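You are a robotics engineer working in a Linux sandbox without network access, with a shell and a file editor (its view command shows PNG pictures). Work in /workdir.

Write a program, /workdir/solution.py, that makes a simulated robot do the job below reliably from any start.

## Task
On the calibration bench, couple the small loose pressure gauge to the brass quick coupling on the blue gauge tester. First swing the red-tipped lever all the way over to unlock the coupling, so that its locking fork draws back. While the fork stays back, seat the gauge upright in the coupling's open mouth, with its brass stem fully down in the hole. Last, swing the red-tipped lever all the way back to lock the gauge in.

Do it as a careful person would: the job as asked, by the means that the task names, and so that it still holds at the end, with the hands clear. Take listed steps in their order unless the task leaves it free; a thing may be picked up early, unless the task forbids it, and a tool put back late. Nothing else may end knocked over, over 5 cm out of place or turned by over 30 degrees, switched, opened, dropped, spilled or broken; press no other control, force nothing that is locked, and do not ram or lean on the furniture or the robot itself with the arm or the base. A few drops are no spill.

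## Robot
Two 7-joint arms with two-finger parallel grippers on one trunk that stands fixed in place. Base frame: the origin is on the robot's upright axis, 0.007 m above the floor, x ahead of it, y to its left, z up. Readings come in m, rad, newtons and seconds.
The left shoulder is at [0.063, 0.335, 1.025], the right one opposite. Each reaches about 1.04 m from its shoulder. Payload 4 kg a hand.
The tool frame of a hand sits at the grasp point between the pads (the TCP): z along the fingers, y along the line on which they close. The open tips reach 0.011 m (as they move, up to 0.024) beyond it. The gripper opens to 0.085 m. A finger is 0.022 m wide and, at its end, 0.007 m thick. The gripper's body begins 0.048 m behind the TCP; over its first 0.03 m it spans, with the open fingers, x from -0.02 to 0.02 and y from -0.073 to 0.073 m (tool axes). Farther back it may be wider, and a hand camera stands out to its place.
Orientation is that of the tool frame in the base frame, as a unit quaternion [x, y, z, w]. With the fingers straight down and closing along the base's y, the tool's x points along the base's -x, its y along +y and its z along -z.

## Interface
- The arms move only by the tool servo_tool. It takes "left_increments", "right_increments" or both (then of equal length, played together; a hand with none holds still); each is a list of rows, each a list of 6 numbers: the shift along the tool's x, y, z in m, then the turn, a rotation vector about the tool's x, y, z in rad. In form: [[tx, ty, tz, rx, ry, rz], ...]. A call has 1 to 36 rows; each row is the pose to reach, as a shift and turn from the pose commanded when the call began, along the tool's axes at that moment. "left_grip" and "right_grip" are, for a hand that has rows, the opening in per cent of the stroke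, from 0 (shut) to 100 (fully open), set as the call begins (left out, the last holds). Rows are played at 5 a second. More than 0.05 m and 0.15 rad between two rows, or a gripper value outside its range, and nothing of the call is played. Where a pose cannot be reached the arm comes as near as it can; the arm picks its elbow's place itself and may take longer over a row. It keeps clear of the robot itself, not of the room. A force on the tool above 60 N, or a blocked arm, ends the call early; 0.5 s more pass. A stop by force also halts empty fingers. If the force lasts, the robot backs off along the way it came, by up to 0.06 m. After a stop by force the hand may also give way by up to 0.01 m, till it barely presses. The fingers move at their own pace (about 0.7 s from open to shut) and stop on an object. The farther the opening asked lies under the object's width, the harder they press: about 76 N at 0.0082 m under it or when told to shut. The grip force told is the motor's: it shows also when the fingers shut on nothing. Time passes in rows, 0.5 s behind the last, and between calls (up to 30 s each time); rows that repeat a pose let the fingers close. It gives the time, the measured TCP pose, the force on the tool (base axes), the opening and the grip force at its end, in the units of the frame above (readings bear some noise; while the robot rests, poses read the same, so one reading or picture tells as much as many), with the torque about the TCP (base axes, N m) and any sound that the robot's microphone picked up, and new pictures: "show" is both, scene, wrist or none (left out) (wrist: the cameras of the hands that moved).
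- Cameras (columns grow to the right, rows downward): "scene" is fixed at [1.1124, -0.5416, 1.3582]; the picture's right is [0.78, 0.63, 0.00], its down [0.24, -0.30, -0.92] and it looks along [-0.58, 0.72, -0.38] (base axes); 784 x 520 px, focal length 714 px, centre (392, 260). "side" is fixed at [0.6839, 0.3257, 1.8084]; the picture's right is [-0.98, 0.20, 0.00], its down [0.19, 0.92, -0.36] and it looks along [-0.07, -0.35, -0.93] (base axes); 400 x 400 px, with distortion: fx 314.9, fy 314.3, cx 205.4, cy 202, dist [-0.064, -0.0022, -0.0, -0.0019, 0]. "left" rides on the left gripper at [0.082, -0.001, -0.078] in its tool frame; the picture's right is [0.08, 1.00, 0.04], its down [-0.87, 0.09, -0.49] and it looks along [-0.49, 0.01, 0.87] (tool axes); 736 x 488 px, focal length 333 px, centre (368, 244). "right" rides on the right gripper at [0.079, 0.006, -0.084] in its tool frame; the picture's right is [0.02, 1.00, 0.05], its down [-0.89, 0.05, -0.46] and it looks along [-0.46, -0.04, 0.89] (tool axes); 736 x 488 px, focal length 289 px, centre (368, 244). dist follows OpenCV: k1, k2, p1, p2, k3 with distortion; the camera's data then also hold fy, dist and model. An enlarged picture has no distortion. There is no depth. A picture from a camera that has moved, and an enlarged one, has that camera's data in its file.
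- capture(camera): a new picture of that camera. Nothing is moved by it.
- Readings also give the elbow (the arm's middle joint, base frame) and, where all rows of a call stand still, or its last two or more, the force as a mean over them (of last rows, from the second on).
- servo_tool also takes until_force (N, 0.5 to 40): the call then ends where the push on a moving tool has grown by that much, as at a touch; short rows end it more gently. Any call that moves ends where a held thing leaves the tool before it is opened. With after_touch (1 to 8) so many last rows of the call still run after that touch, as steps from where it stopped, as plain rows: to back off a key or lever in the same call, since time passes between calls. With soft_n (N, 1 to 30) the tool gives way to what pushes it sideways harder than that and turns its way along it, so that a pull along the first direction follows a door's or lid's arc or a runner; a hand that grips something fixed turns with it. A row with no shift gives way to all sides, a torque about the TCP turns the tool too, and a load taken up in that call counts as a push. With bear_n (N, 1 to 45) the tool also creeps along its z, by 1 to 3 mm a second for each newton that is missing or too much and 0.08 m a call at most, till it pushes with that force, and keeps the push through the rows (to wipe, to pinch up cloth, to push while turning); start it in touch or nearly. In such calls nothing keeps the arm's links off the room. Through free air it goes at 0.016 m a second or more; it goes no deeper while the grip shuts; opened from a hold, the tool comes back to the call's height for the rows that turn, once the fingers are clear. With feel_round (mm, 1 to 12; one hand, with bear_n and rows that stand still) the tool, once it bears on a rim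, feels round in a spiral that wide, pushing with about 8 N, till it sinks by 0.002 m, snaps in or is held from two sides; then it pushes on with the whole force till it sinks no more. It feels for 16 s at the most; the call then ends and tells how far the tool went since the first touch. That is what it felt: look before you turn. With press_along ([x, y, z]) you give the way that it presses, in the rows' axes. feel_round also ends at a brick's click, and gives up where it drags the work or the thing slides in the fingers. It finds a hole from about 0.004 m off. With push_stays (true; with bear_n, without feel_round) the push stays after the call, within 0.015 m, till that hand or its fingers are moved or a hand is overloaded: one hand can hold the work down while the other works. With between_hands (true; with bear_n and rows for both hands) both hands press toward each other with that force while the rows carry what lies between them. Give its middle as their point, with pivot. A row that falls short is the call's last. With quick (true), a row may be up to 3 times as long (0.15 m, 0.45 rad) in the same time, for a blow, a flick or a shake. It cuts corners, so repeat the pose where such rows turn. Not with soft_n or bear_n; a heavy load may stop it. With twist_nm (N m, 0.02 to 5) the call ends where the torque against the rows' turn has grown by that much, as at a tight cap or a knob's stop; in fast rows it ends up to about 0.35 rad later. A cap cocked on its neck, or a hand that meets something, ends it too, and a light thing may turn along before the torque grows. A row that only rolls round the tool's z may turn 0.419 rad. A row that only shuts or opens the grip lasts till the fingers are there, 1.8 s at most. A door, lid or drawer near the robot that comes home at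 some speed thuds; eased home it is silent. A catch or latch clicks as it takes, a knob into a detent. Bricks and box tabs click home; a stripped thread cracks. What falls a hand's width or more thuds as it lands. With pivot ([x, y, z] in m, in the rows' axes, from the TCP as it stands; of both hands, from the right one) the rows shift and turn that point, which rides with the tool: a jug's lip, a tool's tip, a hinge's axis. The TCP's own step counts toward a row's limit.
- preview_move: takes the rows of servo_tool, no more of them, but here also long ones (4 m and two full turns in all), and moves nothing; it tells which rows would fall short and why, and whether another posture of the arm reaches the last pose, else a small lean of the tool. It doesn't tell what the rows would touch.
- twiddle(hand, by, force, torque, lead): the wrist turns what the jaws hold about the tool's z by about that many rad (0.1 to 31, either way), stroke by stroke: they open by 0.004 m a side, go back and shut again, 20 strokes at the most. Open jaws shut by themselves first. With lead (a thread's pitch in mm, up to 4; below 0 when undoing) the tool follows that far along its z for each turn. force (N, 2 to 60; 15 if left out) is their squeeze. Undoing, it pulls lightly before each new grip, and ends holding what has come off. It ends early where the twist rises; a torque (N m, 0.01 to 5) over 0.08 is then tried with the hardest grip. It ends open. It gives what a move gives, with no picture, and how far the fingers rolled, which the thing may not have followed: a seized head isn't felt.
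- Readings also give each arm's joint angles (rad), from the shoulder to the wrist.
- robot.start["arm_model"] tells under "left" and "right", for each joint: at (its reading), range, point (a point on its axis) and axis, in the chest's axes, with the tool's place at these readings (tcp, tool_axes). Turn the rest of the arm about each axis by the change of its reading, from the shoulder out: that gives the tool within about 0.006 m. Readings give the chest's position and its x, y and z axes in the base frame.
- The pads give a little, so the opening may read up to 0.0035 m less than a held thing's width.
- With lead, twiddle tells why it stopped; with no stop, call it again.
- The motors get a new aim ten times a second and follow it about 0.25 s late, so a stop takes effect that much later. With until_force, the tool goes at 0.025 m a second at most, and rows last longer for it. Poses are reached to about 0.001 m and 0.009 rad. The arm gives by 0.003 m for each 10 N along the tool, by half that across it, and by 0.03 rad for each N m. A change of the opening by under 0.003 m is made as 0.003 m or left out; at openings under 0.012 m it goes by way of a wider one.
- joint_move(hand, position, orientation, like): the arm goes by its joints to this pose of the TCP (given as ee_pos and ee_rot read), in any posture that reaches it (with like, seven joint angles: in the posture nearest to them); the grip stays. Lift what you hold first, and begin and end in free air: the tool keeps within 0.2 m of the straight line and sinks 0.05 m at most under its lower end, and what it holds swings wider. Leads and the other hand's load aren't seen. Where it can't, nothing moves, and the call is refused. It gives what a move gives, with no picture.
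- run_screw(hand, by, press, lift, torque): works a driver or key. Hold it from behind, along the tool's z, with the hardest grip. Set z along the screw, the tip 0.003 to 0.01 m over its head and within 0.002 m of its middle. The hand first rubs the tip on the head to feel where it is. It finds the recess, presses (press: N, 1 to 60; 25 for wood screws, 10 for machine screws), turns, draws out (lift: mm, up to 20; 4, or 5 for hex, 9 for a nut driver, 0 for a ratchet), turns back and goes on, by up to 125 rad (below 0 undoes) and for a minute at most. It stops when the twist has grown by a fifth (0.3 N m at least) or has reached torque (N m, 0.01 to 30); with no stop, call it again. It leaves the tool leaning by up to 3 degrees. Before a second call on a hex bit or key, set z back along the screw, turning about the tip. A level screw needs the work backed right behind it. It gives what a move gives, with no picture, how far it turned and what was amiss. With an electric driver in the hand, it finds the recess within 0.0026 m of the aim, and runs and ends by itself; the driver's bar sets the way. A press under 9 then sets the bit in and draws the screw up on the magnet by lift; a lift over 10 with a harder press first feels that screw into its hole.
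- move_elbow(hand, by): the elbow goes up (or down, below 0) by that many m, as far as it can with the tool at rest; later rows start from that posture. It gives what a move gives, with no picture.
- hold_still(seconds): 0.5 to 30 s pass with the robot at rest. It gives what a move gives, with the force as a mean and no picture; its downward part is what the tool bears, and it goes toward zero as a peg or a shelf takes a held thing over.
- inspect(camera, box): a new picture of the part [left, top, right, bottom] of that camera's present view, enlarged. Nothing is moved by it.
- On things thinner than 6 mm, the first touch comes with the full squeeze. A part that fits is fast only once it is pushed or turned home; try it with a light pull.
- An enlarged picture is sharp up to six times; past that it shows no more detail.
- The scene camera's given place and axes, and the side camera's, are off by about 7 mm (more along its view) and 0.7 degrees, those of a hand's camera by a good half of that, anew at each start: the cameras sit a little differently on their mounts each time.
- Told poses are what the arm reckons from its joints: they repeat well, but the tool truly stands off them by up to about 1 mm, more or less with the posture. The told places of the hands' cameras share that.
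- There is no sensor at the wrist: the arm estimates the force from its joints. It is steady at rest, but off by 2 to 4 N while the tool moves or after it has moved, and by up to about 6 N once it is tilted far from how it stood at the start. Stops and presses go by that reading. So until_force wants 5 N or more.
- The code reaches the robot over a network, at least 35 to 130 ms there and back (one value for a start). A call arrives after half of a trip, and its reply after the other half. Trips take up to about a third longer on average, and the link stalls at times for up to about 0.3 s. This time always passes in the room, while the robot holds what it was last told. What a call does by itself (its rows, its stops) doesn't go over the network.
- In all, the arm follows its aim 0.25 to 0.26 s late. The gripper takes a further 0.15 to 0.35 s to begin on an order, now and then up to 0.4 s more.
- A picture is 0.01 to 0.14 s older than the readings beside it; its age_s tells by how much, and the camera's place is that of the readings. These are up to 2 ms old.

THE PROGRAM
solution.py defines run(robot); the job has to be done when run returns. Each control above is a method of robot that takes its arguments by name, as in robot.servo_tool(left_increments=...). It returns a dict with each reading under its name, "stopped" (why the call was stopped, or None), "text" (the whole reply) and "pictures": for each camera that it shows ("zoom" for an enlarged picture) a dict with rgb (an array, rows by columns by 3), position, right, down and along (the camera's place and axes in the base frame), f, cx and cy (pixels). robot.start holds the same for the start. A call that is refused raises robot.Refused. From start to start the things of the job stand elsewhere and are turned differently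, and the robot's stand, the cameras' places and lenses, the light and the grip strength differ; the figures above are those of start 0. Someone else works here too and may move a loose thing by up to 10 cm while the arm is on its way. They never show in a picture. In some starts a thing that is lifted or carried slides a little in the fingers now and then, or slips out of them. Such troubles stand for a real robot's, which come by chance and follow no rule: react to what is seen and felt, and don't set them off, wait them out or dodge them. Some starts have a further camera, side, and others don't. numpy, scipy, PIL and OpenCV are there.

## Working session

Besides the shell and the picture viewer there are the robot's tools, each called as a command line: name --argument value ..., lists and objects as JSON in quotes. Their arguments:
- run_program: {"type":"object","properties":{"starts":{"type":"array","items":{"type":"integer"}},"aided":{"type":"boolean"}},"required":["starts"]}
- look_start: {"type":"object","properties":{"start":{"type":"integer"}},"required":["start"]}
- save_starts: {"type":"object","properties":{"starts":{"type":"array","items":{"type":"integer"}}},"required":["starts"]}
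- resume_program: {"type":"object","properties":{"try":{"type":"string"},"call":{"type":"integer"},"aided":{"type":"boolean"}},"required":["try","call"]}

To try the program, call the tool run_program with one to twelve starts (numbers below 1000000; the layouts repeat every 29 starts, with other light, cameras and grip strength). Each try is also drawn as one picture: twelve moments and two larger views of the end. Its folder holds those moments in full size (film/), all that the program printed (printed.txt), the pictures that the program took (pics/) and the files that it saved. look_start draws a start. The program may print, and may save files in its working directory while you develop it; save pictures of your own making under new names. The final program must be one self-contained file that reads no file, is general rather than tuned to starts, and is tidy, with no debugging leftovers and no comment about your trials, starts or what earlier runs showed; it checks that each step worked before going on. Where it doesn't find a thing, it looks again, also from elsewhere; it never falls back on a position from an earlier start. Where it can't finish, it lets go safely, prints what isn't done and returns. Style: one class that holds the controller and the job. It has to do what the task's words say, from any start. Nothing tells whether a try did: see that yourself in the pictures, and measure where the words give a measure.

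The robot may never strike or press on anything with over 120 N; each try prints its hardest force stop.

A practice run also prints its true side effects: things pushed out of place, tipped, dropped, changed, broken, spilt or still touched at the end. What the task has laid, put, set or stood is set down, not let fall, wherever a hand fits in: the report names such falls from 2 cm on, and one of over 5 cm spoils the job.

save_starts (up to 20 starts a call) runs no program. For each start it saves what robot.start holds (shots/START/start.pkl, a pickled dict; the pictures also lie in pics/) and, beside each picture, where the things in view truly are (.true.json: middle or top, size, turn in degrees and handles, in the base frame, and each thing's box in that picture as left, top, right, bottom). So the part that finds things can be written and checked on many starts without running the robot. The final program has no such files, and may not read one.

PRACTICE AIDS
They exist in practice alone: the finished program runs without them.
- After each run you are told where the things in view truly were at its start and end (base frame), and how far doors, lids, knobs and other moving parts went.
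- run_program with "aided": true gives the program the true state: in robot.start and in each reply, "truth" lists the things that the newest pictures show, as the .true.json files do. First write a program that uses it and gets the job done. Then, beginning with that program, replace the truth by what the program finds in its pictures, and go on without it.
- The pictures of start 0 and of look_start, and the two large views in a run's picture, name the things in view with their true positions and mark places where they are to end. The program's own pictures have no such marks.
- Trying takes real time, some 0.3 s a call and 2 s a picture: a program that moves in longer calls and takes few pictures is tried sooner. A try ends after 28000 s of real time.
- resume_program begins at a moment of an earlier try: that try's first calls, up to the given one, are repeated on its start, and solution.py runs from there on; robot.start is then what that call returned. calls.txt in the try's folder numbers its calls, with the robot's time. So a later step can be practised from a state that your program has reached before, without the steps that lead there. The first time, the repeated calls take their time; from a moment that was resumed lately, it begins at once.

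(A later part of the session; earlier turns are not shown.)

```bash
cd /workdir; cat src/50_job.py
```

```text
# ---------------------------------------------------------------- the controller and the job

HANDS = ("left", "right")
OTHER = {"left": "right", "right": "left"}
SIDE = {"left": 1, "right": -1}
STAND_OFF = 0.06  # how far from a grip the last, straight stretch begins
HOVER = 0.014  # how far over the coupling's mouth the stem is lined up
LEVER_SLACK = 4.5 * DEG  # how far from a stop the lever may seem in a picture
REGRIP_COST = 8  # the cost of setting the gauge down on the way, to take it otherwise
SETBACKS, REPEATS = 12, 4  # the job is given up after so many setbacks, or so many of one kind


class GaugeJob:
    """Unlocks the tester's coupling, seats the loose gauge in it and locks it again."""

    def __init__(self, robot):
        self.robot = robot
        self.readings = dict(robot.start)
        chest = pose(robot.start["chest position"], np.transpose(robot.start["chest axes"]))
        self.shoulder = {hand: apply(chest, robot.start["arm_model"][hand]["point"][1]) for hand in HANDS}
        self.lens = {hand: robot.start["pictures"][hand] for hand in HANDS}
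        self.mount = {hand: inverse(self.tool(hand)) @ camera_pose(self.lens[hand]) for hand in HANDS}
        self.correction = {hand: np.eye(4) for hand in HANDS}
        self.tester = None  # the tester's frame
        self.lever = LOCKED  # the lever's angle from upright
        self.gauge = None  # the gauge's frame while it rests at a known place
        self.last_seen = None  # where the gauge was last known to be
        self.held = None  # for a held gauge: the hand, the grip, its frame in the hand and where it was taken
        self.probes = []  # solids round the temperature probes, which topple at a touch
        self.clutter = None  # points on the other things on the bench
        self.gauge_grips, self.lever_grips = gauge_grips(), lever_grips()
        self.seat_plans = {}
        self.failures = {hand: [] for hand in HANDS}  # tool poses at which a move or a grip has failed

    # ------------------------------------------------------------ the job

    def run(self):
        steps = [("finding the tester and the gauge", self.look_around),
                 ("unlocking the coupling", lambda: self.swing_lever(UNLOCKED)),
                 ("seating the gauge", self.seat_gauge),
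                 ("locking the gauge in", self.lock_gauge)]
        setbacks = []
        while steps and len(setbacks) < SETBACKS and max(map(setbacks.count, setbacks), default=0) < REPEATS:
            try:
                note("STEP", steps[0][0])  #DBG
                steps[0][1]()
                steps.pop(0)
            except (RuntimeError, self.robot.Refused) as trouble:
                note("SETBACK", trouble)  #DBG
                setbacks.append(str(trouble))
                self.clear_hands()
        if steps:
            print(f"Not done: {', '.join(name for name, _ in steps)} ({setbacks[-1]}).")
        if not self.clear_hands():
            print("Not done: drawing the hands back.")

    def look_around(self):
        for hand in HANDS:
            self.swing_arm(hand, 0.0)
        for hand in HANDS:
            self.calibrate(hand)
        self.find_tester()
        self.find_gauge()
        self.inspect_coupling(self.nearest_hand(self.tester[:3, 3]))

    def lock_gauge(self):
        if self.gauge is None or not self.is_in_seat(self.gauge):
            self.seat_gauge()
        if not self.confirm_seated(self.swing_lever(LOCKED)):
            raise RuntimeError("the gauge is no longer seated")

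    def clear_hands(self):
        """Set down what is held and draw both hands back; tells whether that worked."""
        busy = list(HANDS) if self.tester is not None else []
        for hand in busy * 3:
            with suppress(RuntimeError, self.robot.Refused):
                if hand in busy:
                    if self.holds(hand):
                        self.set_gauge_aside()
                    self.rest(hand)
                    busy.remove(hand)
        return not busy

    # ------------------------------------------------------------ the lever

    def swing_lever(self, goal):
        """Swing the lever to its stop at `goal`, stroke by stroke; returns the views that show it there."""
        for _ in range(12):
            hand, grip, end = self.plan_stroke(goal)
            if not self.stroke(hand, grip, end, end == goal) or end == goal:
                views = self.inspect_coupling(hand)
                if abs(self.lever - goal) < LEVER_SLACK:
                    return views
        raise RuntimeError("the lever does not reach its stop")

    def plan_stroke(self, goal):
        """The hand, grip and end angle for the next stroke, in which the hand turns with the lever."""
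        way = goal - self.lever
        parts = [angle * DEG for angle in (55, 40, 28, 20, 13, 7) if angle * DEG < abs(way) - 5 * DEG]
        ends = [goal] + [self.lever + np.sign(way) * part for part in parts]
        levers = np.array([[lever_frame(self.tester, angle) for angle in np.linspace(self.lever, end, 4)]
                           for end in ends])
        tools = levers[None] @ np.array([grip.tool for grip in self.lever_grips])[:, None, None]
        bounds = np.array([self.strain(hand, tools).max(-1) for hand in HANDS])
        bounds += np.array([[grip.cost] for grip in self.lever_grips]) + [0, *(1.5 + 1 / part for part in parts)]
        bounds[0] += 1  # the left hand has to reach across the pump

        def examine(index):
            h, g, e = np.unravel_index(index, bounds.shape)
            hand, grip, arc = HANDS[h], self.lever_grips[g], tools[g, e]
            balls = hand_balls(grip.opening)
            cost = tightness(self.clearance(hand, balls, arc, "lever").min())
            if cost < np.inf:
                cost = max(cost, *(self.way_out(hand, balls, tool, "lever")[1] for tool in arc[[0, -1]]))
            return (hand, grip, ends[e]), cost

        plan, cost = cheapest(bounds.ravel(), examine, 0.2)
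        if plan is None:
            raise RuntimeError("no grip on the lever is free")
        note("stroke", plan[0], self.lever / DEG, plan[2] / DEG, "cost", cost, describe(lever_frame(self.tester, self.lever) @ plan[1].tool))  #DBG
        return plan

    def stroke(self, hand, grip, end, to_stop):
        """Grip the lever, turn it to `end` or on to its stop, and let go; tells whether it followed."""
        lever = lever_frame(self.tester, self.lever)
        if not self.take_hold(hand, grip, lever, LEVER, "lever"):
            return False
        hold = inverse(lever) @ self.tool(hand)

        def felt_angle():
            x, _, z = apply(inverse(self.tester) @ self.tool(hand) @ inverse(hold), Z * TIP_RADIUS) - PIVOT
            return np.arctan2(-x, z)

        aims = [lever_frame(self.tester, angle) @ hold for angle in np.linspace(self.lever, end, 18)]
        stopped = self.move(hand, aims, settle=0)
        felt = [felt_angle()]
        note_lever(self, hand, felt, end)  #DBG
        nudge = lever_frame(self.tester, end)[:3, 0] * np.sign(LOCKED / 2 - end) * 0.002
        while to_stop and not stopped and len(felt) < 10:
            aims.append(shifted(aims[-1], nudge))
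            stopped = self.move(hand, aims[-1:], start=aims[-2], settle=0)
            felt.append(felt_angle())
            note_lever(self, hand, felt, end)  #DBG
            if len(felt) > 2 and abs(felt[-1] - felt[-3]) < 2.2 * DEG:
                break  # the lever no longer follows: it is at its stop
        self.lever = felt[-1]
        self.let_go(hand, grip, "lever")
        return abs(self.lever - end) < 10 * DEG

    # ------------------------------------------------------------ the gauge

    def seat_gauge(self):
        """Bring the gauge into the open coupling; if it was moved or sits badly in the hand, take it anew."""
        hand = self.nearest_hand(self.tester[:3, 3])
        for _ in range(9):
            if self.held:
                self.set_gauge_aside()
                self.inspect_coupling(hand)
            if self.gauge is None:
                self.find_gauge()
            if self.is_in_seat(self.gauge):
                self.make_room_for(hand)
                if self.confirm_seated(self.inspect_coupling(hand)):
                    return
                continue
            if self.lever > UNLOCKED + LEVER_SLACK:
                self.swing_lever(UNLOCKED)
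            hand, grip, seat = self.plan_pick()
            if self.pick_gauge(hand, grip) and seat is not None:
                self.insert_gauge(seat)
        raise RuntimeError("the gauge does not go into the coupling")

    def seats(self):
        """The frames of the seated gauge, turned every way."""
        return self.tester @ [pose(Z * (SEAT + STEM_END), turn(Z * yaw)) for yaw in np.arange(0, 360, 10) * DEG]

    def plan_seat(self, hand, grip):
        """The turn of the seated gauge that suits this grip, and its cost."""
        if (hand, id(grip)) not in self.seat_plans:
            seats, balls = self.seats(), hand_balls(grip.opening)
            self.seat_plans[hand, id(grip)] = cheapest(
                self.strain(hand, seats @ grip.tool),
                lambda index: (seats[index], self.way_out(hand, balls, seats[index] @ grip.tool, "gauge")[1]), 0.1)
        return self.seat_plans[hand, id(grip)]

    def plan_pick(self):
        """The hand, grip and seat for the gauge; no seat if it is better set down and gripped anew first."""
        tools = self.gauge @ [grip.tool for grip in self.gauge_grips]
        bounds = np.array([self.strain(hand, tools) for hand in HANDS])
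        bounds += [grip.cost for grip in self.gauge_grips]
        bounds[1] += 0.7  # the pump leaves the left hand little room to watch the right one
        places, onward = self.free_places()

        def examine(index):
            h, g = np.unravel_index(index, bounds.shape)
            hand, grip = HANDS[h], self.gauge_grips[g]
            cost = self.way_out(hand, hand_balls(grip.opening), tools[g], "gauge")[1]
            if cost == np.inf:
                return None, cost
            seat, direct = self.plan_seat(hand, grip)
            detour = REGRIP_COST + (self.strain(hand, places @ grip.tool) + bench_costs(grip) + onward).min()
            return (hand, grip, seat if direct < detour else None), cost + min(direct, detour)

        plan, cost = cheapest(bounds.ravel(), examine, 0.1)
        if plan is None:
            self.gauge = None
            raise RuntimeError("no grip on the gauge is free")
        note("pick", plan[0], plan[1].width, plan[1].cost, "cost", cost, describe(self.gauge @ plan[1].tool), "seat", plan[2] is not None and describe(plan[2] @ plan[1].tool))  #DBG
        return plan

    def pick_gauge(self, hand, grip):
        """Take the gauge and lift it a little; tells whether the hand then holds it."""
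        taken = self.take_hold(hand, grip, self.gauge, CASE, "gauge")
        origin, self.gauge = self.gauge, None
        if taken:
            self.held = SimpleNamespace(hand=hand, grip=grip, gauge=inverse(grip.tool), origin=origin)
            lifted, _ = self.way_out(hand, self.balls_of(hand), self.tool(hand), "gauge", skip=0.01)
            self.move(hand, [lifted], step=0.01)
            self.check_hold()
        return taken

    def check_hold(self):
        """See from the holding hand whether the gauge has slid up or down between the pads."""
        hand = self.held.hand
        tool = self.tool(hand)
        case = tool @ self.held.gauge
        view, edges_of = self.picture(hand, case[:3, 3], 0.16), visible_edges(CASE, 0.002)
        seen, share = best_of([fit_pose([view], edges_of, shifted(case, -Z * drop), tool[:3, [0, 2]].T @ SHIFT,
                                        (0.003, 0.002, 0.001, 0.0005)) for drop in np.arange(-0.02, 0.055, 0.01)])
        note_gauge("load", self, seen, share, case)  #DBG
        if share > 0.35 and gap_between(seen, case)[0] > 0.006:
            self.held.gauge = inverse(tool) @ seen

    def insert_gauge(self, seat):
        """Line the held gauge up over the coupling and push it down; let go only if it has gone home."""
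        hand, grip = self.held.hand, self.held.grip
        hover, above = Z * (MOUTH - SEAT + HOVER), Z * (MOUTH - SEAT + HOVER + 0.02)
        if not self.travel(hand, shifted(seat @ inverse(self.held.gauge), above)):
            return
        self.check_hold()
        seated = seat @ inverse(self.held.gauge)
        for _ in range(6):
            self.move(hand, [shifted(seated, hover)], step=0.005, angle=0.04, until_force=10)
            seen = self.see_held_gauge()
            if seen is None:
                continue
            seat = pose(self.seats()[0, :3, 3], upright(seen)[:3, :3])
            seated = seat @ inverse(self.held.gauge)
            off, lean = gap_between(seen, shifted(seat, hover))
            if off > 0.005 or lean > 5 * DEG:
                continue
            self.press_home(hand, seated)
            self.check_hold()
            if self.is_in_seat(self.tool(hand) @ self.held.gauge):
                self.gauge = seat
                with suppress(RuntimeError):
                    self.rest(OTHER[hand])
                self.let_go(hand, grip, "gauge")
                return
            seated = seat @ inverse(self.held.gauge)
        self.move(hand, [shifted(seated, above)], step=0.005, angle=0.04)
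        self.shun(hand, seated)

    def press_home(self, hand, seated):
        """Push the stem into the mouth till it bears, trying all round if it meets the rim."""
        for aside in [0 * X, *(level(sixths * np.pi / 3) * 0.0017 for sixths in (0, 3, 1, 4, 2, 5))]:
            self.move(hand, [shifted(seated, aside + Z * (MOUTH - SEAT + 0.005))], step=0.004, angle=0.03)
            self.move(hand, [shifted(seated, aside - Z * 0.01)], step=0.0015, until_force=8, settle=0)
            note("pressed", (self.tool(hand) - seated)[:3, 3] * 1000, self.readings[f"{hand}_ft_force"], TRUTH.get("pressure gauge", {}).get("centre"))  #DBG
            if self.tool(hand)[2, 3] - seated[2, 3] < 0.003:
                break

    def see_held_gauge(self):
        """The frame of the gauge over the coupling as the other hand sees it, if it does."""
        hand = self.held.hand
        views = self.inspect_coupling(OTHER[hand])
        tool = self.tool(hand)
        case = tool @ self.held.gauge
        pivots = [tool[:3, 1]] + [case[:3, 1]] * (self.held.grip.width > CASE_DEPTH)
        slips = np.vstack([SHIFT, *(np.r_[0, 0, 0, axis] for axis in pivots)])
        edges_of = visible_edges(CASE, 0.002, self.tester_solids())
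        for slides in ([0], [-0.02, 0, 0.02]):
            seen, share = best_of([fit_pose(views, edges_of, shifted(case, tool[:3, :3] @ slide), slips,
                                            (0.005, 0.003, 0.002, 0.001, 0.0005))
                                   for slide in grid_of(slides, 0, slides)])
            seen, stem = fit_stem(views, seen, self.tester_solids(), slips)
< truncated lines 289-507 >
...p(aside, rise)])
        eyes = middle - ways * far[:, None]
        axes = [tool_axes(ahead + 0.7 * a, 102 * DEG - r) for a, r in zip(aside, rise)]
        tools = np.array([pose(eye - turned @ self.mount[hand][:3, 3], turned) for eye, turned in zip(eyes, axes)])
        bounds = ((rise / DEG - elevation) / 25) ** 2 + 1.5 * np.abs(np.log(far / distance)) + 0.1 * aside ** 2

        def examine(index):
            cost = tightness(self.clearance(hand, self.balls_of(hand), tools[[index]])[0] - 0.02, 0.03)
            if cost < np.inf:
                lines = targets + unit(eyes[index] - targets) * np.arange(0.02, far[index], 0.008)[:, None, None]
                other = self.hand_in_room(OTHER[hand])
                gap, nearest = cKDTree(other[:, :3]).query(lines)
                gap = np.minimum(gap - other[nearest, 3], self.room_distance(lines, "gauge", "lever"))
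                cost += clear * np.clip(1 - gap.min(0) / 0.012, 0, 1).mean()
            return index, cost

        for _ in range(count + 5):
            index, cost = cheapest(bounds + 0.5 * self.strain(hand, tools), examine)
            if index is None:
                break
            note("vantage", hand, (ahead + aside[index]) / DEG, rise[index] / DEG, far[index], "cost", bounds[index], cost)  #DBG
            bounds[index] = np.inf
            if self.travel(hand, tools[index]):
                yield
                bounds += 6 * np.maximum(1 - np.arccos(np.clip(ways @ ways[index], -1, 1)) / (apart * DEG), 0)
                count -= 1
                if not count:
                    return
        raise RuntimeError("the camera finds no place to look from")

    # ------------------------------------------------------------ what is in the way

    def tester_solids(self):
        return placed(self.tester, FIXED_PARTS + COUPLING + VENT_VALVE)

    def fixed_distance(self, points):
        """Distance of points from the bench and the tester."""
        return np.minimum(points[..., 2] - self.tester[2, 3], distance_to(self.tester_solids(), points))

    def has_room_for(self, case):
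        return self.fixed_distance(apply(case, CASE_BALLS[:, :3])).min() > 0.003

    def hand_in_room(self, hand):
        return move_balls(self.tool(hand), hand_balls(round(self.readings[f"{hand}_opening"], 3)))

    def balls_of(self, hand):
        """The hand and what it holds, as balls in the tool frame."""
        balls = hand_balls(round(self.readings[f"{hand}_opening"], 3))
        return np.vstack([balls, move_balls(self.held.gauge, GAUGE_BALLS)]) if self.holds(hand) else balls

    def strain(self, hand, tools):
        """How awkward tool poses are for an arm, the more so near those at which it has failed."""
        cost = arm_strain(self.shoulder[hand], tools)
        for failed in self.failures[hand]:
            cost = cost + np.maximum(4 - 6 * np.linalg.norm((tools - failed) * (1, 1, 1, 8), axis=(-2, -1)), 0)
        return cost

    def shun(self, hand, tool):
        note("SHUN", hand, describe(tool))  #DBG
        self.failures[hand].append(tool)
        self.seat_plans.clear()

    def room_distance(self, points, *but):
        """Distance of points from all that is known to stand about, `but` the things named."""
        solids = list(self.probes)
        if "lever" not in but:
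            solids += placed(lever_frame(self.tester, self.lever), LEVER)
        if "gauge" not in but and self.gauge is not None:
            solids += placed(self.gauge, [CASE[1], rod((0, 0, -68), (0, 0, 0), 9)])
        nearest = np.minimum(self.fixed_distance(points), distance_to(solids, points))
        if self.clutter is None:
            return nearest
        return np.minimum(nearest, self.clutter.query(points, distance_upper_bound=0.09)[0])

    def clearance(self, hand, balls, tools, thing=None):
        """For each tool pose, the least gap that these balls and the forearm keep from the room.

        A hand at work on a `thing` may touch it; any other also keeps off the other arm and what is not yet seen.
        """
        tools = np.asarray(tools)
        wrists = tools[:, :3, 3] - tools[:, :3, 2] * WRIST - self.shoulder[hand]
        centres = np.hstack([balls[:, :3] @ tools[:, :3, :3].transpose(0, 2, 1) + tools[:, None, :3, 3],
                             self.shoulder[hand] + np.linspace(wrists, raised_elbow(wrists), 8, axis=1)])
        gaps = self.room_distance(centres, thing)
        if thing is None:
            other = OTHER[hand]
            solids = placed(self.tool(other), HAND_WITH_MARGIN)
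            solids += [rod(np.array(self.readings[f"{other}_elbow"]) * 1000, joint * 1000, 80)
                       for joint in (self.shoulder[other], apply(self.tool(other), -Z * WRIST))]
            solids += placed(self.tester, UNSEEN_CLUTTER if self.clutter is None else [])
            gaps = np.minimum(gaps, distance_to(solids, centres))
        return (gaps - np.r_[balls[:, 3], [FOREARM_RADIUS] * 8]).min(1)

    def way_out(self, hand, balls, tool, thing, skip=0.0):
        """The end of the freest straight way from a grip on `thing` along the pads, and its cost."""
        if not skip and tightness(self.clearance(hand, balls, [tool], thing)[0]) == np.inf:
            return tool @ pose(-Z * STAND_OFF), np.inf
        back, up = -tool[:3, 2], Z if skip else unit(Z - tool[:3, 1] * tool[2, 1])
        ways = [back, unit(back + up)] + [up] * bool(skip or up @ back > 0)
        paths = [[shifted(tool, way * far) for far in np.linspace(skip, STAND_OFF, 7)] for way in ways[::-1 if skip else 1]]
        costs = [tightness(self.clearance(hand, balls, path, thing)) for path in paths]
        costs = [cost.max() + 0.1 * cost.mean() + 9 * (self.strain(hand, path[-1]) == np.inf)
                 for cost, path in zip(costs, paths)]
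        return paths[np.argmin(costs)][-1], min(costs)

    def route(self, hand, goal):
        """Poses on a free way to the goal, over whatever stands between; None if there is no such way."""
        start, shoulder, balls = self.tool(hand), self.shoulder[hand], self.balls_of(hand)
        easy = tool_axes(heading(start[:3, 3] + goal[:3, 3] - 2 * shoulder), 55 * DEG)
        spins = np.linspace(*(rotvec_of(easy.T @ end[:3, :3]) for end in (start, goal)), 4)
        slack = max(0.0, 0.003 - self.clearance(hand, balls, [start, goal]).min())
        lifts = [(0, 0)] + [(max(rise, 0) + over, max(-rise, 0) + over)
                            for rise in [goal[2, 3] - start[2, 3]] for over in (0, 0.04, 0.08, 0.14, 0.22, 0.3)]

        def examine(index):
            places = np.linspace(*(end[:3, 3] + Z * lift for end, lift in zip((start, goal), lifts[index])), 4)
            corners = [pose(place, easy @ turn(spin)) for place, spin in zip(places, spins)]
            path = [within_reach(shoulder, tool) for tool in steps_along(start, [*corners, goal], 0.014, 0.05)]
            room = self.clearance(hand, balls, path)
            kept = (room < 0.03) | (np.arange(len(path))[::-1] % 2 == 0)  # longer steps where there is room
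            return list(np.array(path)[kept]), 0.05 * tightness(room + slack, 0.035).sum()

        return cheapest([2 * sum(lift) for lift in lifts], examine)[0]

    # ------------------------------------------------------------ moving

    def tool(self, hand):
        return pose(self.readings[f"{hand}_ee_pos"], Rotation.from_quat(self.readings[f"{hand}_ee_rot"]).as_matrix())

    def nearest_hand(self, place):
        return min(HANDS, key=lambda hand: np.linalg.norm(place - self.shoulder[hand]))

    def holds(self, hand):
        return self.held is not None and self.held.hand == hand

    def take_in(self, reply):
        """Keep a reply's readings and notice if the gauge has left the fingers; returns why it stopped."""
        self.readings.update(reply)
        if self.held:
            hand = self.held.hand
            self.last_seen = self.tool(hand)[:3, 3]
            if self.readings[f"{hand}_finger_force"] < 3 or "left the tool" in (reply["stopped"] or ""):
                note("LOST", reply["stopped"], self.readings[f"{hand}_opening"], TRUTH.get("pressure gauge"))  #DBG
                self.let_go(hand, self.held.grip, "gauge")
                raise RuntimeError("the gauge slipped out of the fingers")
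        return reply["stopped"]

    @staticmethod
    def rows(start, poses):
        return [[*map(float, step[:3, 3]), *map(float, rotvec_of(step))] for step in inverse(start) @ poses]

    def move(self, hand, goals, step=0.035, angle=0.11, start=None, settle=1, **options):
        """Go straight through the goals; returns why the robot stopped early, if it did."""
        start = self.tool(hand) if start is None else start
        poses = steps_along(start, goals, step, angle) + [goals[-1]] * settle
        while poses:
            part, poses = poses[:27], poses[27:]
            stopped = self.take_in(self.robot.servo_tool(**{f"{hand}_increments": self.rows(start, part)}, **options))
            if stopped:
                note("STOP", stopped[:70], self.readings[f"{hand}_ft_force"])  #DBG
                return stopped
            start = part[-1]
        return None

    def glide(self, hand, path):
        """Go along a way piece by piece, keeping the elbow up; returns why the robot stopped early, if it did."""
        start = self.tool(hand)
        for piece in np.array_split(path, len(path) // 8 + 1):
            if stopped := self.move(hand, piece, start=start):
                return stopped
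            start, shoulder = piece[-1], self.shoulder[hand]
            sag = (shoulder + raised_elbow(apply(start, -Z * WRIST) - shoulder) - self.readings[f"{hand}_elbow"])[2]
            if sag > 0.05:
                self.take_in(self.robot.move_elbow(hand=hand, by=float(min(sag, 0.3))))
                note("  elbow", hand, sag, self.readings[f"{hand}_joint angles"], self.readings[f"{hand}_elbow"][2] * 100, gap_between(self.tool(hand), start)[0] * 1000)  #DBG
        return None

    def set_opening(self, hand, opening):
        self.move(hand, [self.tool(hand)], settle=3, **{f"{hand}_grip": min(100.0, 100 * opening / 0.085)})

    def is_wound_up(self, hand):
        """Whether the arm has drifted far from its plain posture with the elbow up."""
        joints = np.abs(self.readings[f"{hand}_joint angles"])
        return joints[2] > 0.9 or joints[4] > 2.0

    def follow(self, hand, path):
        """Go along a way through free air if the arm can; tells whether the hand got to its end."""
        if path is None:
            note("NO WAY", hand)  #DBG
            return False
        rows = self.rows(self.tool(hand), path[::-(len(path) // 30 + 1)][::-1])
        verdict = self.robot.preview_move(**{f"{hand}_increments": rows})["text"]
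        if "short" in verdict:
            note("SHORT", verdict, self.readings[f"{hand}_joint angles"])  #DBG
            return False
        self.glide(hand, path)
        note_arm(self, hand, path[-1])  #DBG
        off, askew = gap_between(self.tool(hand), path[-1])
        return off < 0.01 and askew < 4 * DEG

    def travel(self, hand, goal):
        """Go to a pose in free air, by way of the resting pose if need be; tells whether the hand got there."""
        if self.follow(hand, self.route(hand, goal)):
            return True
        self.rest(hand, unwind=True)
        if self.follow(hand, self.route(hand, goal)):
            return True
        self.shun(hand, goal)
        return False

    def rest_pose(self, hand, azimuth):
        return pose(self.shoulder[hand] + level(azimuth) * 0.47 + Z * 0.3, tool_axes(azimuth, 50 * DEG))

    def swing_arm(self, hand, azimuth):
        """Go by the joints to the high resting pose, elbow up, that points this way or, failing that, further out."""
        for aim in azimuth + SIDE[hand] * np.array([0, 15, 35]) * DEG:
            goal = self.rest_pose(hand, aim)
            with suppress(self.robot.Refused):
                self.take_in(self.robot.joint_move(
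                    hand=hand, position=goal[:3, 3].tolist(),
                    orientation=Rotation.from_matrix(goal[:3, :3]).as_quat().tolist(),
                    like=[float(-SIDE[hand] * aim), -0.17, 0, 1.47, 0, 0.97, 0]))
                note_arm(self, hand, goal)  #DBG
                return
            note("REFUSED swing", hand, self.readings[f"{hand}_joint angles"])  #DBG

    def rest(self, hand, unwind=False):
        """Bring the hand up and out of the other's way."""
        azimuth = 0.5 * heading(self.tester[:3, 3]) + SIDE[hand] * 12 * DEG
        goal = self.rest_pose(hand, azimuth)
        if gap_between(self.tool(hand), goal)[0] > 0.02:
            path = self.route(hand, goal)
            if path is None or self.glide(hand, path):
                self.edge_away(hand)
                raise RuntimeError(f"the {hand} hand has no free way back")
        if unwind or self.is_wound_up(hand):
            self.swing_arm(hand, azimuth)

    def edge_away(self, hand):
        """Take a short step in the direction that gives the hand the most room."""
        paths = [[within_reach(self.shoulder[hand], shifted(self.tool(hand), way * far)) for far in (0.01, 0.02, 0.03)]
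                 for way in unit(grid_of(*3 * [(-1, 0, 1)]))]
        freest = max(paths, key=lambda path: self.clearance(hand, self.balls_of(hand), path).sum())
        self.move(hand, freest, step=0.005, until_force=10)

    def make_room_for(self, hand):
        self.rest(OTHER[hand])
        if self.is_wound_up(hand):
            self.rest(hand)

    def take_hold(self, hand, grip, frame, solids, thing):
        """Go near a thing, see that it is still there, go in and grip it; tells whether the hand holds it."""
        tool = frame @ grip.tool
        self.make_room_for(hand)
        self.set_opening(hand, grip.opening)
        if not self.travel(hand, self.way_out(hand, hand_balls(grip.opening), tool, thing)[0]):
            return False
        shift = self.glimpse(hand, frame, solids)
        if shift is None:
            self.shun(hand, tool)
            return False
        tool = tool @ pose(Y * (shift @ tool[:3, 1]))
        if not self.move(hand, [tool], step=0.005, until_force=12):
            self.set_opening(hand, grip.closed)
            note("hold", self.readings[f"{hand}_opening"], self.readings[f"{hand}_finger_force"], self.readings[f"{hand}_ft_force"], (self.tool(hand) - tool)[:3, 3] * 1000)  #DBG
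            if abs(self.readings[f"{hand}_opening"] - grip.width) < 0.003:
                return True
        self.shun(hand, tool)
        self.let_go(hand, grip, thing)
        return False

    def let_go(self, hand, grip, thing):
        if self.holds(hand):
            self.held = None
        self.set_opening(hand, grip.opening)
        self.move(hand, [self.way_out(hand, hand_balls(grip.opening), self.tool(hand), thing)[0]], step=0.008)


def run(robot):
    robot = watched(robot)  #DBG
    GaugeJob(robot).run()
    save_log()  #DBG
```

```bash
cd /workdir; sed -n 250,520p src/50_job.py
```

```text
            seated = seat @ inverse(self.held.gauge)
            off, lean = gap_between(seen, shifted(seat, hover))
            if off > 0.005 or lean > 5 * DEG:
                continue
            self.press_home(hand, seated)
            self.check_hold()
            if self.is_in_seat(self.tool(hand) @ self.held.gauge):
                self.gauge = seat
                with suppress(RuntimeError):
                    self.rest(OTHER[hand])
                self.let_go(hand, grip, "gauge")
                return
            seated = seat @ inverse(self.held.gauge)
        self.move(hand, [shifted(seated, above)], step=0.005, angle=0.04)
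        self.shun(hand, seated)

    def press_home(self, hand, seated):
        """Push the stem into the mouth till it bears, trying all round if it meets the rim."""
        for aside in [0 * X, *(level(sixths * np.pi / 3) * 0.0017 for sixths in (0, 3, 1, 4, 2, 5))]:
            self.move(hand, [shifted(seated, aside + Z * (MOUTH - SEAT + 0.005))], step=0.004, angle=0.03)
            self.move(hand, [shifted(seated, aside - Z * 0.01)], step=0.0015, until_force=8, settle=0)
            note("pressed", (self.tool(hand) - seated)[:3, 3] * 1000, self.readings[f"{hand}_ft_force"], TRUTH.get("pressure gauge", {}).get("centre"))  #DBG
            if self.tool(hand)[2, 3] - seated[2, 3] < 0.003:
                break

    def see_held_gauge(self):
        """The frame of the gauge over the coupling as the other hand sees it, if it does."""
        hand = self.held.hand
        views = self.inspect_coupling(OTHER[hand])
        tool = self.tool(hand)
        case = tool @ self.held.gauge
        pivots = [tool[:3, 1]] + [case[:3, 1]] * (self.held.grip.width > CASE_DEPTH)
        slips = np.vstack([SHIFT, *(np.r_[0, 0, 0, axis] for axis in pivots)])
        edges_of = visible_edges(CASE, 0.002, self.tester_solids())
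        for slides in ([0], [-0.02, 0, 0.02]):
            seen, share = best_of([fit_pose(views, edges_of, shifted(case, tool[:3, :3] @ slide), slips,
                                            (0.005, 0.003, 0.002, 0.001, 0.0005))
                                   for slide in grid_of(slides, 0, slides)])
            seen, stem = fit_stem(views, seen, self.tester_solids(), slips)
            note_gauge("held", self, seen, share, self.tool(hand) @ self.held.gauge, stem)  #DBG
            if share > 0.33 and stem > 0.19:
                self.held.gauge = inverse(tool) @ seen
                return seen
        self.shun(OTHER[hand], self.tool(OTHER[hand]))
        return None

    def confirm_seated(self, views):
        """Whether the views show the gauge in its seat; if not, its place counts as unknown."""
        case, share = fit_case(views, self.gauge, self.tester_solids())
        note_gauge("seated", self, upright(case), share, self.gauge)  #DBG
        if share < 0.25 or not self.is_in_seat(case):
            self.gauge = None
        return self.gauge is not None

    def is_in_seat(self, case):
        """Whether the case stands as low and as straight over the coupling as only a seated gauge can."""
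        x, y, z = case[:3, 3] - self.seats()[0, :3, 3]
        return np.hypot(x, y) < 0.008 and abs(z) < 0.003

    def set_gauge_aside(self):
        """Put the held gauge down on the free bench, turned for a good next grip, or else back where it was."""
        hand, grip = self.held.hand, self.held.grip
        self.rest(OTHER[hand])
        places, onward = self.free_places()
        places = np.array([*places.reshape(-1, 4, 4), self.held.origin])
        tools = places @ inverse(self.held.gauge)

        def examine(index):
            cost = self.way_out(hand, hand_balls(grip.opening), shifted(tools[index], Z * 0.002), "gauge")[1]
            return index, cost

        index, cost = cheapest(self.strain(hand, tools) + np.append(onward + bench_costs(grip), 50), examine, 0.2)
        if index is not None: note("aside", cost, apply(inverse(self.tester), places[index][:3, 3]) * 1000, describe(tools[index]))  #DBG
        if index is None or not self.travel(hand, shifted(tools[index], Z * 0.03)):
            raise RuntimeError("there is no free place for the gauge")
        self.move(hand, [shifted(tools[index], -Z * 0.006)], step=0.003, until_force=6)
        self.gauge = places[index]
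        try:
            self.let_go(hand, grip, "gauge")
            self.rest(hand)
        finally:
            self.gauge = None

    def free_places(self):
        """Frames for the gauge at rest beside the tester, and for each the least cost of seating it from there."""
        spots = apply(self.tester, grid_of(np.arange(-0.17, 0.05, 0.03), np.arange(-0.3, -0.11, 0.02), 0))
        room = self.room_distance(spots + Z * 0.09, "gauge")
        places = np.array([pose(spot, turn(Z * yaw)) @ RESTS for spot in spots[room > 0.9 * room.max()]
                           for yaw in np.arange(0, 360, 20) * DEG])
        grips = np.array([grip.tool for grip in self.gauge_grips])
        taking = np.array([bench_costs(grip) + grip.cost for grip in self.gauge_grips])
        taking[grips[:, 2, 2] > 0.05] = np.inf  # fingers that point up along the gauge cannot seat it
        costs = np.full(places.shape[:2], 30.0)
        for hand in HANDS:
            seating = self.strain(hand, self.seats()[:, None] @ grips).min(0)
            for rest, cost in enumerate(taking.T + seating):
                best = np.argsort(cost)[:40]
                strains = self.strain(hand, places[:, rest, None] @ grips[best])
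                costs[:, rest] = np.minimum(costs[:, rest], (strains + cost[best]).min(1))
        return places, costs

    # ------------------------------------------------------------ looking

    def picture(self, hand, target=None, span=0.0):
        """A view from a hand's camera; with a target, enlarged to be `span` m high there."""
        if target is None:
            picture = self.robot.capture(camera=hand)["pictures"][hand]
        else:
            lens = self.lens[hand]
            size = np.array(lens["rgb"].shape[1::-1])
            local = apply(inverse(self.tool(hand) @ self.mount[hand] @ self.correction[hand]), target)
            half = size / 2 * np.clip(span * lens["f"] / local[2] / size[1], 1 / 6, 0.95)
            middle = np.clip(local[:2] / local[2] * lens["f"] + (lens["cx"], lens["cy"]), half, size - half)
            corners = [int(edge) for edge in (*middle - half, *middle + half)]
            picture = self.robot.inspect(camera=hand, box=corners)["pictures"]["zoom"]
        note_picture(self, hand, picture)  #DBG
        return make_view(picture, self.correction[hand], np.vstack([self.hand_in_room(h) for h in HANDS]))

    def glimpse(self, hand, frame, solids):
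        """How far a thing lies beside its supposed place, seen from where the hand is; None if it is not there."""
        middle = apply(frame, np.mean([solid.frame[:3, 3] for solid in solids], axis=0))
        view = self.picture(hand, middle, 0.14)
        across = np.linalg.svd([middle - view.eye])[2][1:] @ SHIFT
        edges_of = visible_edges(solids, 0.0015, self.tester_solids())
        seen, share = fit_pose([view], edges_of, frame, across, (0.002, 0.001, 0.0005))
        note("last look", len(solids), share, self.tool(hand)[:3, :3].T @ (seen - frame)[:3, 3] * 1000)  #DBG
        return (seen - frame)[:3, 3] if share > 0.25 and gap_between(seen, frame)[0] < 0.007 else None

    def calibrate(self, hand):
        """Find how the hand's camera sits on its bracket, from where it sees the fingers."""
        for outward in (0, 15, 30):
            if outward:
                self.swing_arm(hand, SIDE[hand] * outward * DEG)
            tool = self.tool(hand)
            views = [self.picture(hand, apply(tool, (0.005, 0.05 * side, -0.02)), 0.058) for side in (1, -1)]
            for view in views:
                view.free_depth[:] = 9
            correction, share = camera_correction(views, tool)
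            note("calib", hand, share, correction[:3, 3] * 1000, rotvec_of(correction) / DEG)  #DBG
            if share > 0.55:
                self.correction[hand] = correction
                return
        raise RuntimeError(f"the {hand} camera does not see its fingers")

    def find_tester(self):
        for azimuth in (None, 40, -40, 15):
            for hand in HANDS[::int(np.sign(azimuth))] if azimuth else ():
                self.swing_arm(hand, azimuth * DEG)
            tester, share = search_tester([self.picture(hand) for hand in HANDS])
            note_tester("tester", tester, share)  #DBG
            if share > 0.3:
                self.tester = tester
                return
        raise RuntimeError("the tester is not in sight")

    def find_gauge(self):
        """Search the bench for the gauge, first where it last was, and map what else stands there."""
        bench = self.tester[2, 3]
        middles = list(apply(self.tester, [(-0.09, -0.18, 0), (-0.08, -0.34, 0), (-0.08, 0, 0), (0.08, -0.15, 0),
                                           (-0.1, 0.2, 0)]))
        if self.last_seen is not None:
            middles.insert(0, np.array([*self.last_seen[:2], bench]))
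        for middle in middles:
            hand = self.nearest_hand(middle)
            self.make_room_for(hand)
            views = [self.picture(hand) for _ in self.vantages(hand, [middle + Z * 0.05], 5, 58, 0.4, 14, 0)]
            places = middle + grid_of(np.arange(-0.27, 0.27, 0.006), np.arange(-0.36, 0.33, 0.006), 0)
            for probe in search_probes(views, places[distance_to(self.tester_solids(), places) > 0.01]):
                self.probes += placed(probe, PROBE_WITH_MARGIN)
            points = clutter_points(views, bench)
            for case in self.likely_cases(views, places):
                self.gauge = upright(case)
                self.map_clutter(points, middle)
                self.gauge = self.inspect_gauge(hand, case)
                self.map_clutter(points, middle)
                if self.gauge is not None:
                    self.last_seen = self.gauge[:3, 3]
                    return
        raise RuntimeError("the gauge is not in sight")

    def likely_cases(self, views, places):
        """Frames where the views may show the gauge's case: first resting at one of the places, then anyhow."""
        solids, bench = self.tester_solids(), self.tester[2, 3]
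        on_body = places[distance_to(solids, places + Z * BODY_TOP) < 0.001] + Z * BODY_TOP
        places = np.vstack([places, on_body, apply(self.tester, [Z * SEAT, Z * MOUTH])])
        for centres, normals in (resting_cases(places), cases_by_brass(views, bench, solids)):
            free = self.fixed_distance(centres) > 0.005
            fits = [fit_case(views, case, solids, (0.003, 0.002, 0.0012))
                    for case in likeliest_cases(views, centres[free], normals[free])]
            case, share = best_of([fit for fit in fits if self.has_room_for(fit[0])])
            note_gauge("rough", self, case, share)  #DBG
            if share > 0.2:
                yield case

    def inspect_gauge(self, hand, case):
        """Look closely at what seems to be the gauge's case; returns the gauge's frame if it is."""
        targets = case[:3, 3] + grid_of((-0.015, 0.015), (-0.015, 0.015), (0.002, 0.02))
        solids, views = self.tester_solids(), []
        for _ in self.vantages(hand, targets, 4, 45, 0.25, 50):
            views.append(self.picture(hand, case[:3, 3], 0.17))
            if len(views) > 1:
                case, _ = fit_case(views, case, solids)
                agreeing = aligned(views, visible_edges(CASE, 0.003, solids), case)
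                case, share = fit_case(agreeing, case, solids, (0.001, 0.0005))
                gauge, stem = fit_stem(agreeing, case, solids)
                note_gauge("fine", self, gauge, share, stem=stem)  #DBG
                if share < 0.2 or not self.has_room_for(case):
                    break
                on_end = abs(case[2, 3] - self.tester[2, 3] - STEM_END) < 0.007 or self.is_in_seat(case)
                if on_end and abs(case[2, 1]) < 0.1 and share > (0.3 if stem > 0.2 else 0.42):
                    return upright(case)
                if share > 0.3 and stem > 0.2:
                    return gauge
        return None

    def map_clutter(self, points, middle):
        """Keep the points that belong to no known thing, as columns standing on the bench."""
        bench = self.tester[2, 3]
        points = points[distance_to(self.tester_solids(), points) > 0.012]
        points = points[distance_to(self.probes, points) > 0]
        if self.gauge is not None:
            points = points[distance_to(placed(self.gauge, CASE + STEM), points) > 0.008]
        points = points[np.argsort(-points[:, 2])]
        tops = points[np.unique(np.rint(points[:, :2] / 0.003), axis=0, return_index=True)[1]]
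        columns = np.vstack([tops - Z * drop for drop in np.arange(0, 0.32, 0.008)])
        columns = columns[columns[:, 2] > bench]
        if self.clutter is not None:
            older = self.clutter.data
            columns = np.vstack([columns, older[np.linalg.norm(older[:, :2] - middle[:2], axis=1) > 0.2]])
        self.clutter = cKDTree(np.unique(columns, axis=0))

    def inspect_coupling(self, hand):
        """Look at the coupling from two sides for its exact place and, unless a hand hides it, the lever's angle."""
        targets = apply(self.tester, [(0, 0, MOUTH + 0.002), (0, 0, MOUTH + 0.02), (0, -0.03, 0.1),
                                      PIVOT + Z * 0.03, PIVOT - X * 0.05 + Z * 0.02])
        middle = apply(self.tester, (-0.01, -0.02, 0.16))
        edges_of = visible_edges(COUPLING, 0.0015, placed(self.tester, FIXED_PARTS))
        for _ in range(3):
            views = [self.picture(hand, middle, 0.22) for _ in self.vantages(hand, targets, 2, 35, 0.27, 50)]
            tester, share = fit_pose(views, edges_of, self.tester, SHIFT, (0.003, 0.002, 0.001))
            tester, _ = fit_pose(views, mouth_edges, tester, SHIFT, (0.001, 0.0006))
            views = aligned(views, mouth_edges, tester)
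            lever, redness = (self.lever, 1) if self.held else search_lever(views, tester)
            note_tester("coupling", tester, share, lever, redness)  #DBG
            if share > 0.2 and redness > 0.3:
                self.tester, self.lever = tester, lever
                return views
            self.shun(hand, self.tool(hand))
        raise RuntimeError("the coupling is not in sight")

    def vantages(self, hand, targets, count, elevation, distance, apart, clear=6):
        """Bring the camera to `count` places with a clear view of the targets, `apart` degrees apart."""
        targets = np.array(targets)
        middle = targets.mean(0)
        ahead = heading(middle - self.shoulder[hand])
        aside, rise, far = grid_of(np.arange(-96, 97, 12) * DEG, np.arange(14, 81, 11) * DEG,
                                   distance * np.array([0.85, 1, 1.25, 1.6, 2.1])).T
        ways = np.array([level(ahead + a) * np.cos(r) - Z * np.sin(r) for a, r in zip(aside, rise)])
        eyes = middle - ways * far[:, None]
        axes = [tool_axes(ahead + 0.7 * a, 102 * DEG - r) for a, r in zip(aside, rise)]
        tools = np.array([pose(eye - turned @ self.mount[hand][:3, 3], turned) for eye, turned in zip(eyes, axes)])
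        bounds = ((rise / DEG - elevation) / 25) ** 2 + 1.5 * np.abs(np.log(far / distance)) + 0.1 * aside ** 2

        def examine(index):
            cost = tightness(self.clearance(hand, self.balls_of(hand), tools[[index]])[0] - 0.02, 0.03)
            if cost < np.inf:
                lines = targets + unit(eyes[index] - targets) * np.arange(0.02, far[index], 0.008)[:, None, None]
                other = self.hand_in_room(OTHER[hand])
                gap, nearest = cKDTree(other[:, :3]).query(lines)
                gap = np.minimum(gap - other[nearest, 3], self.room_distance(lines, "gauge", "lever"))
                cost += clear * np.clip(1 - gap.min(0) / 0.012, 0, 1).mean()
```

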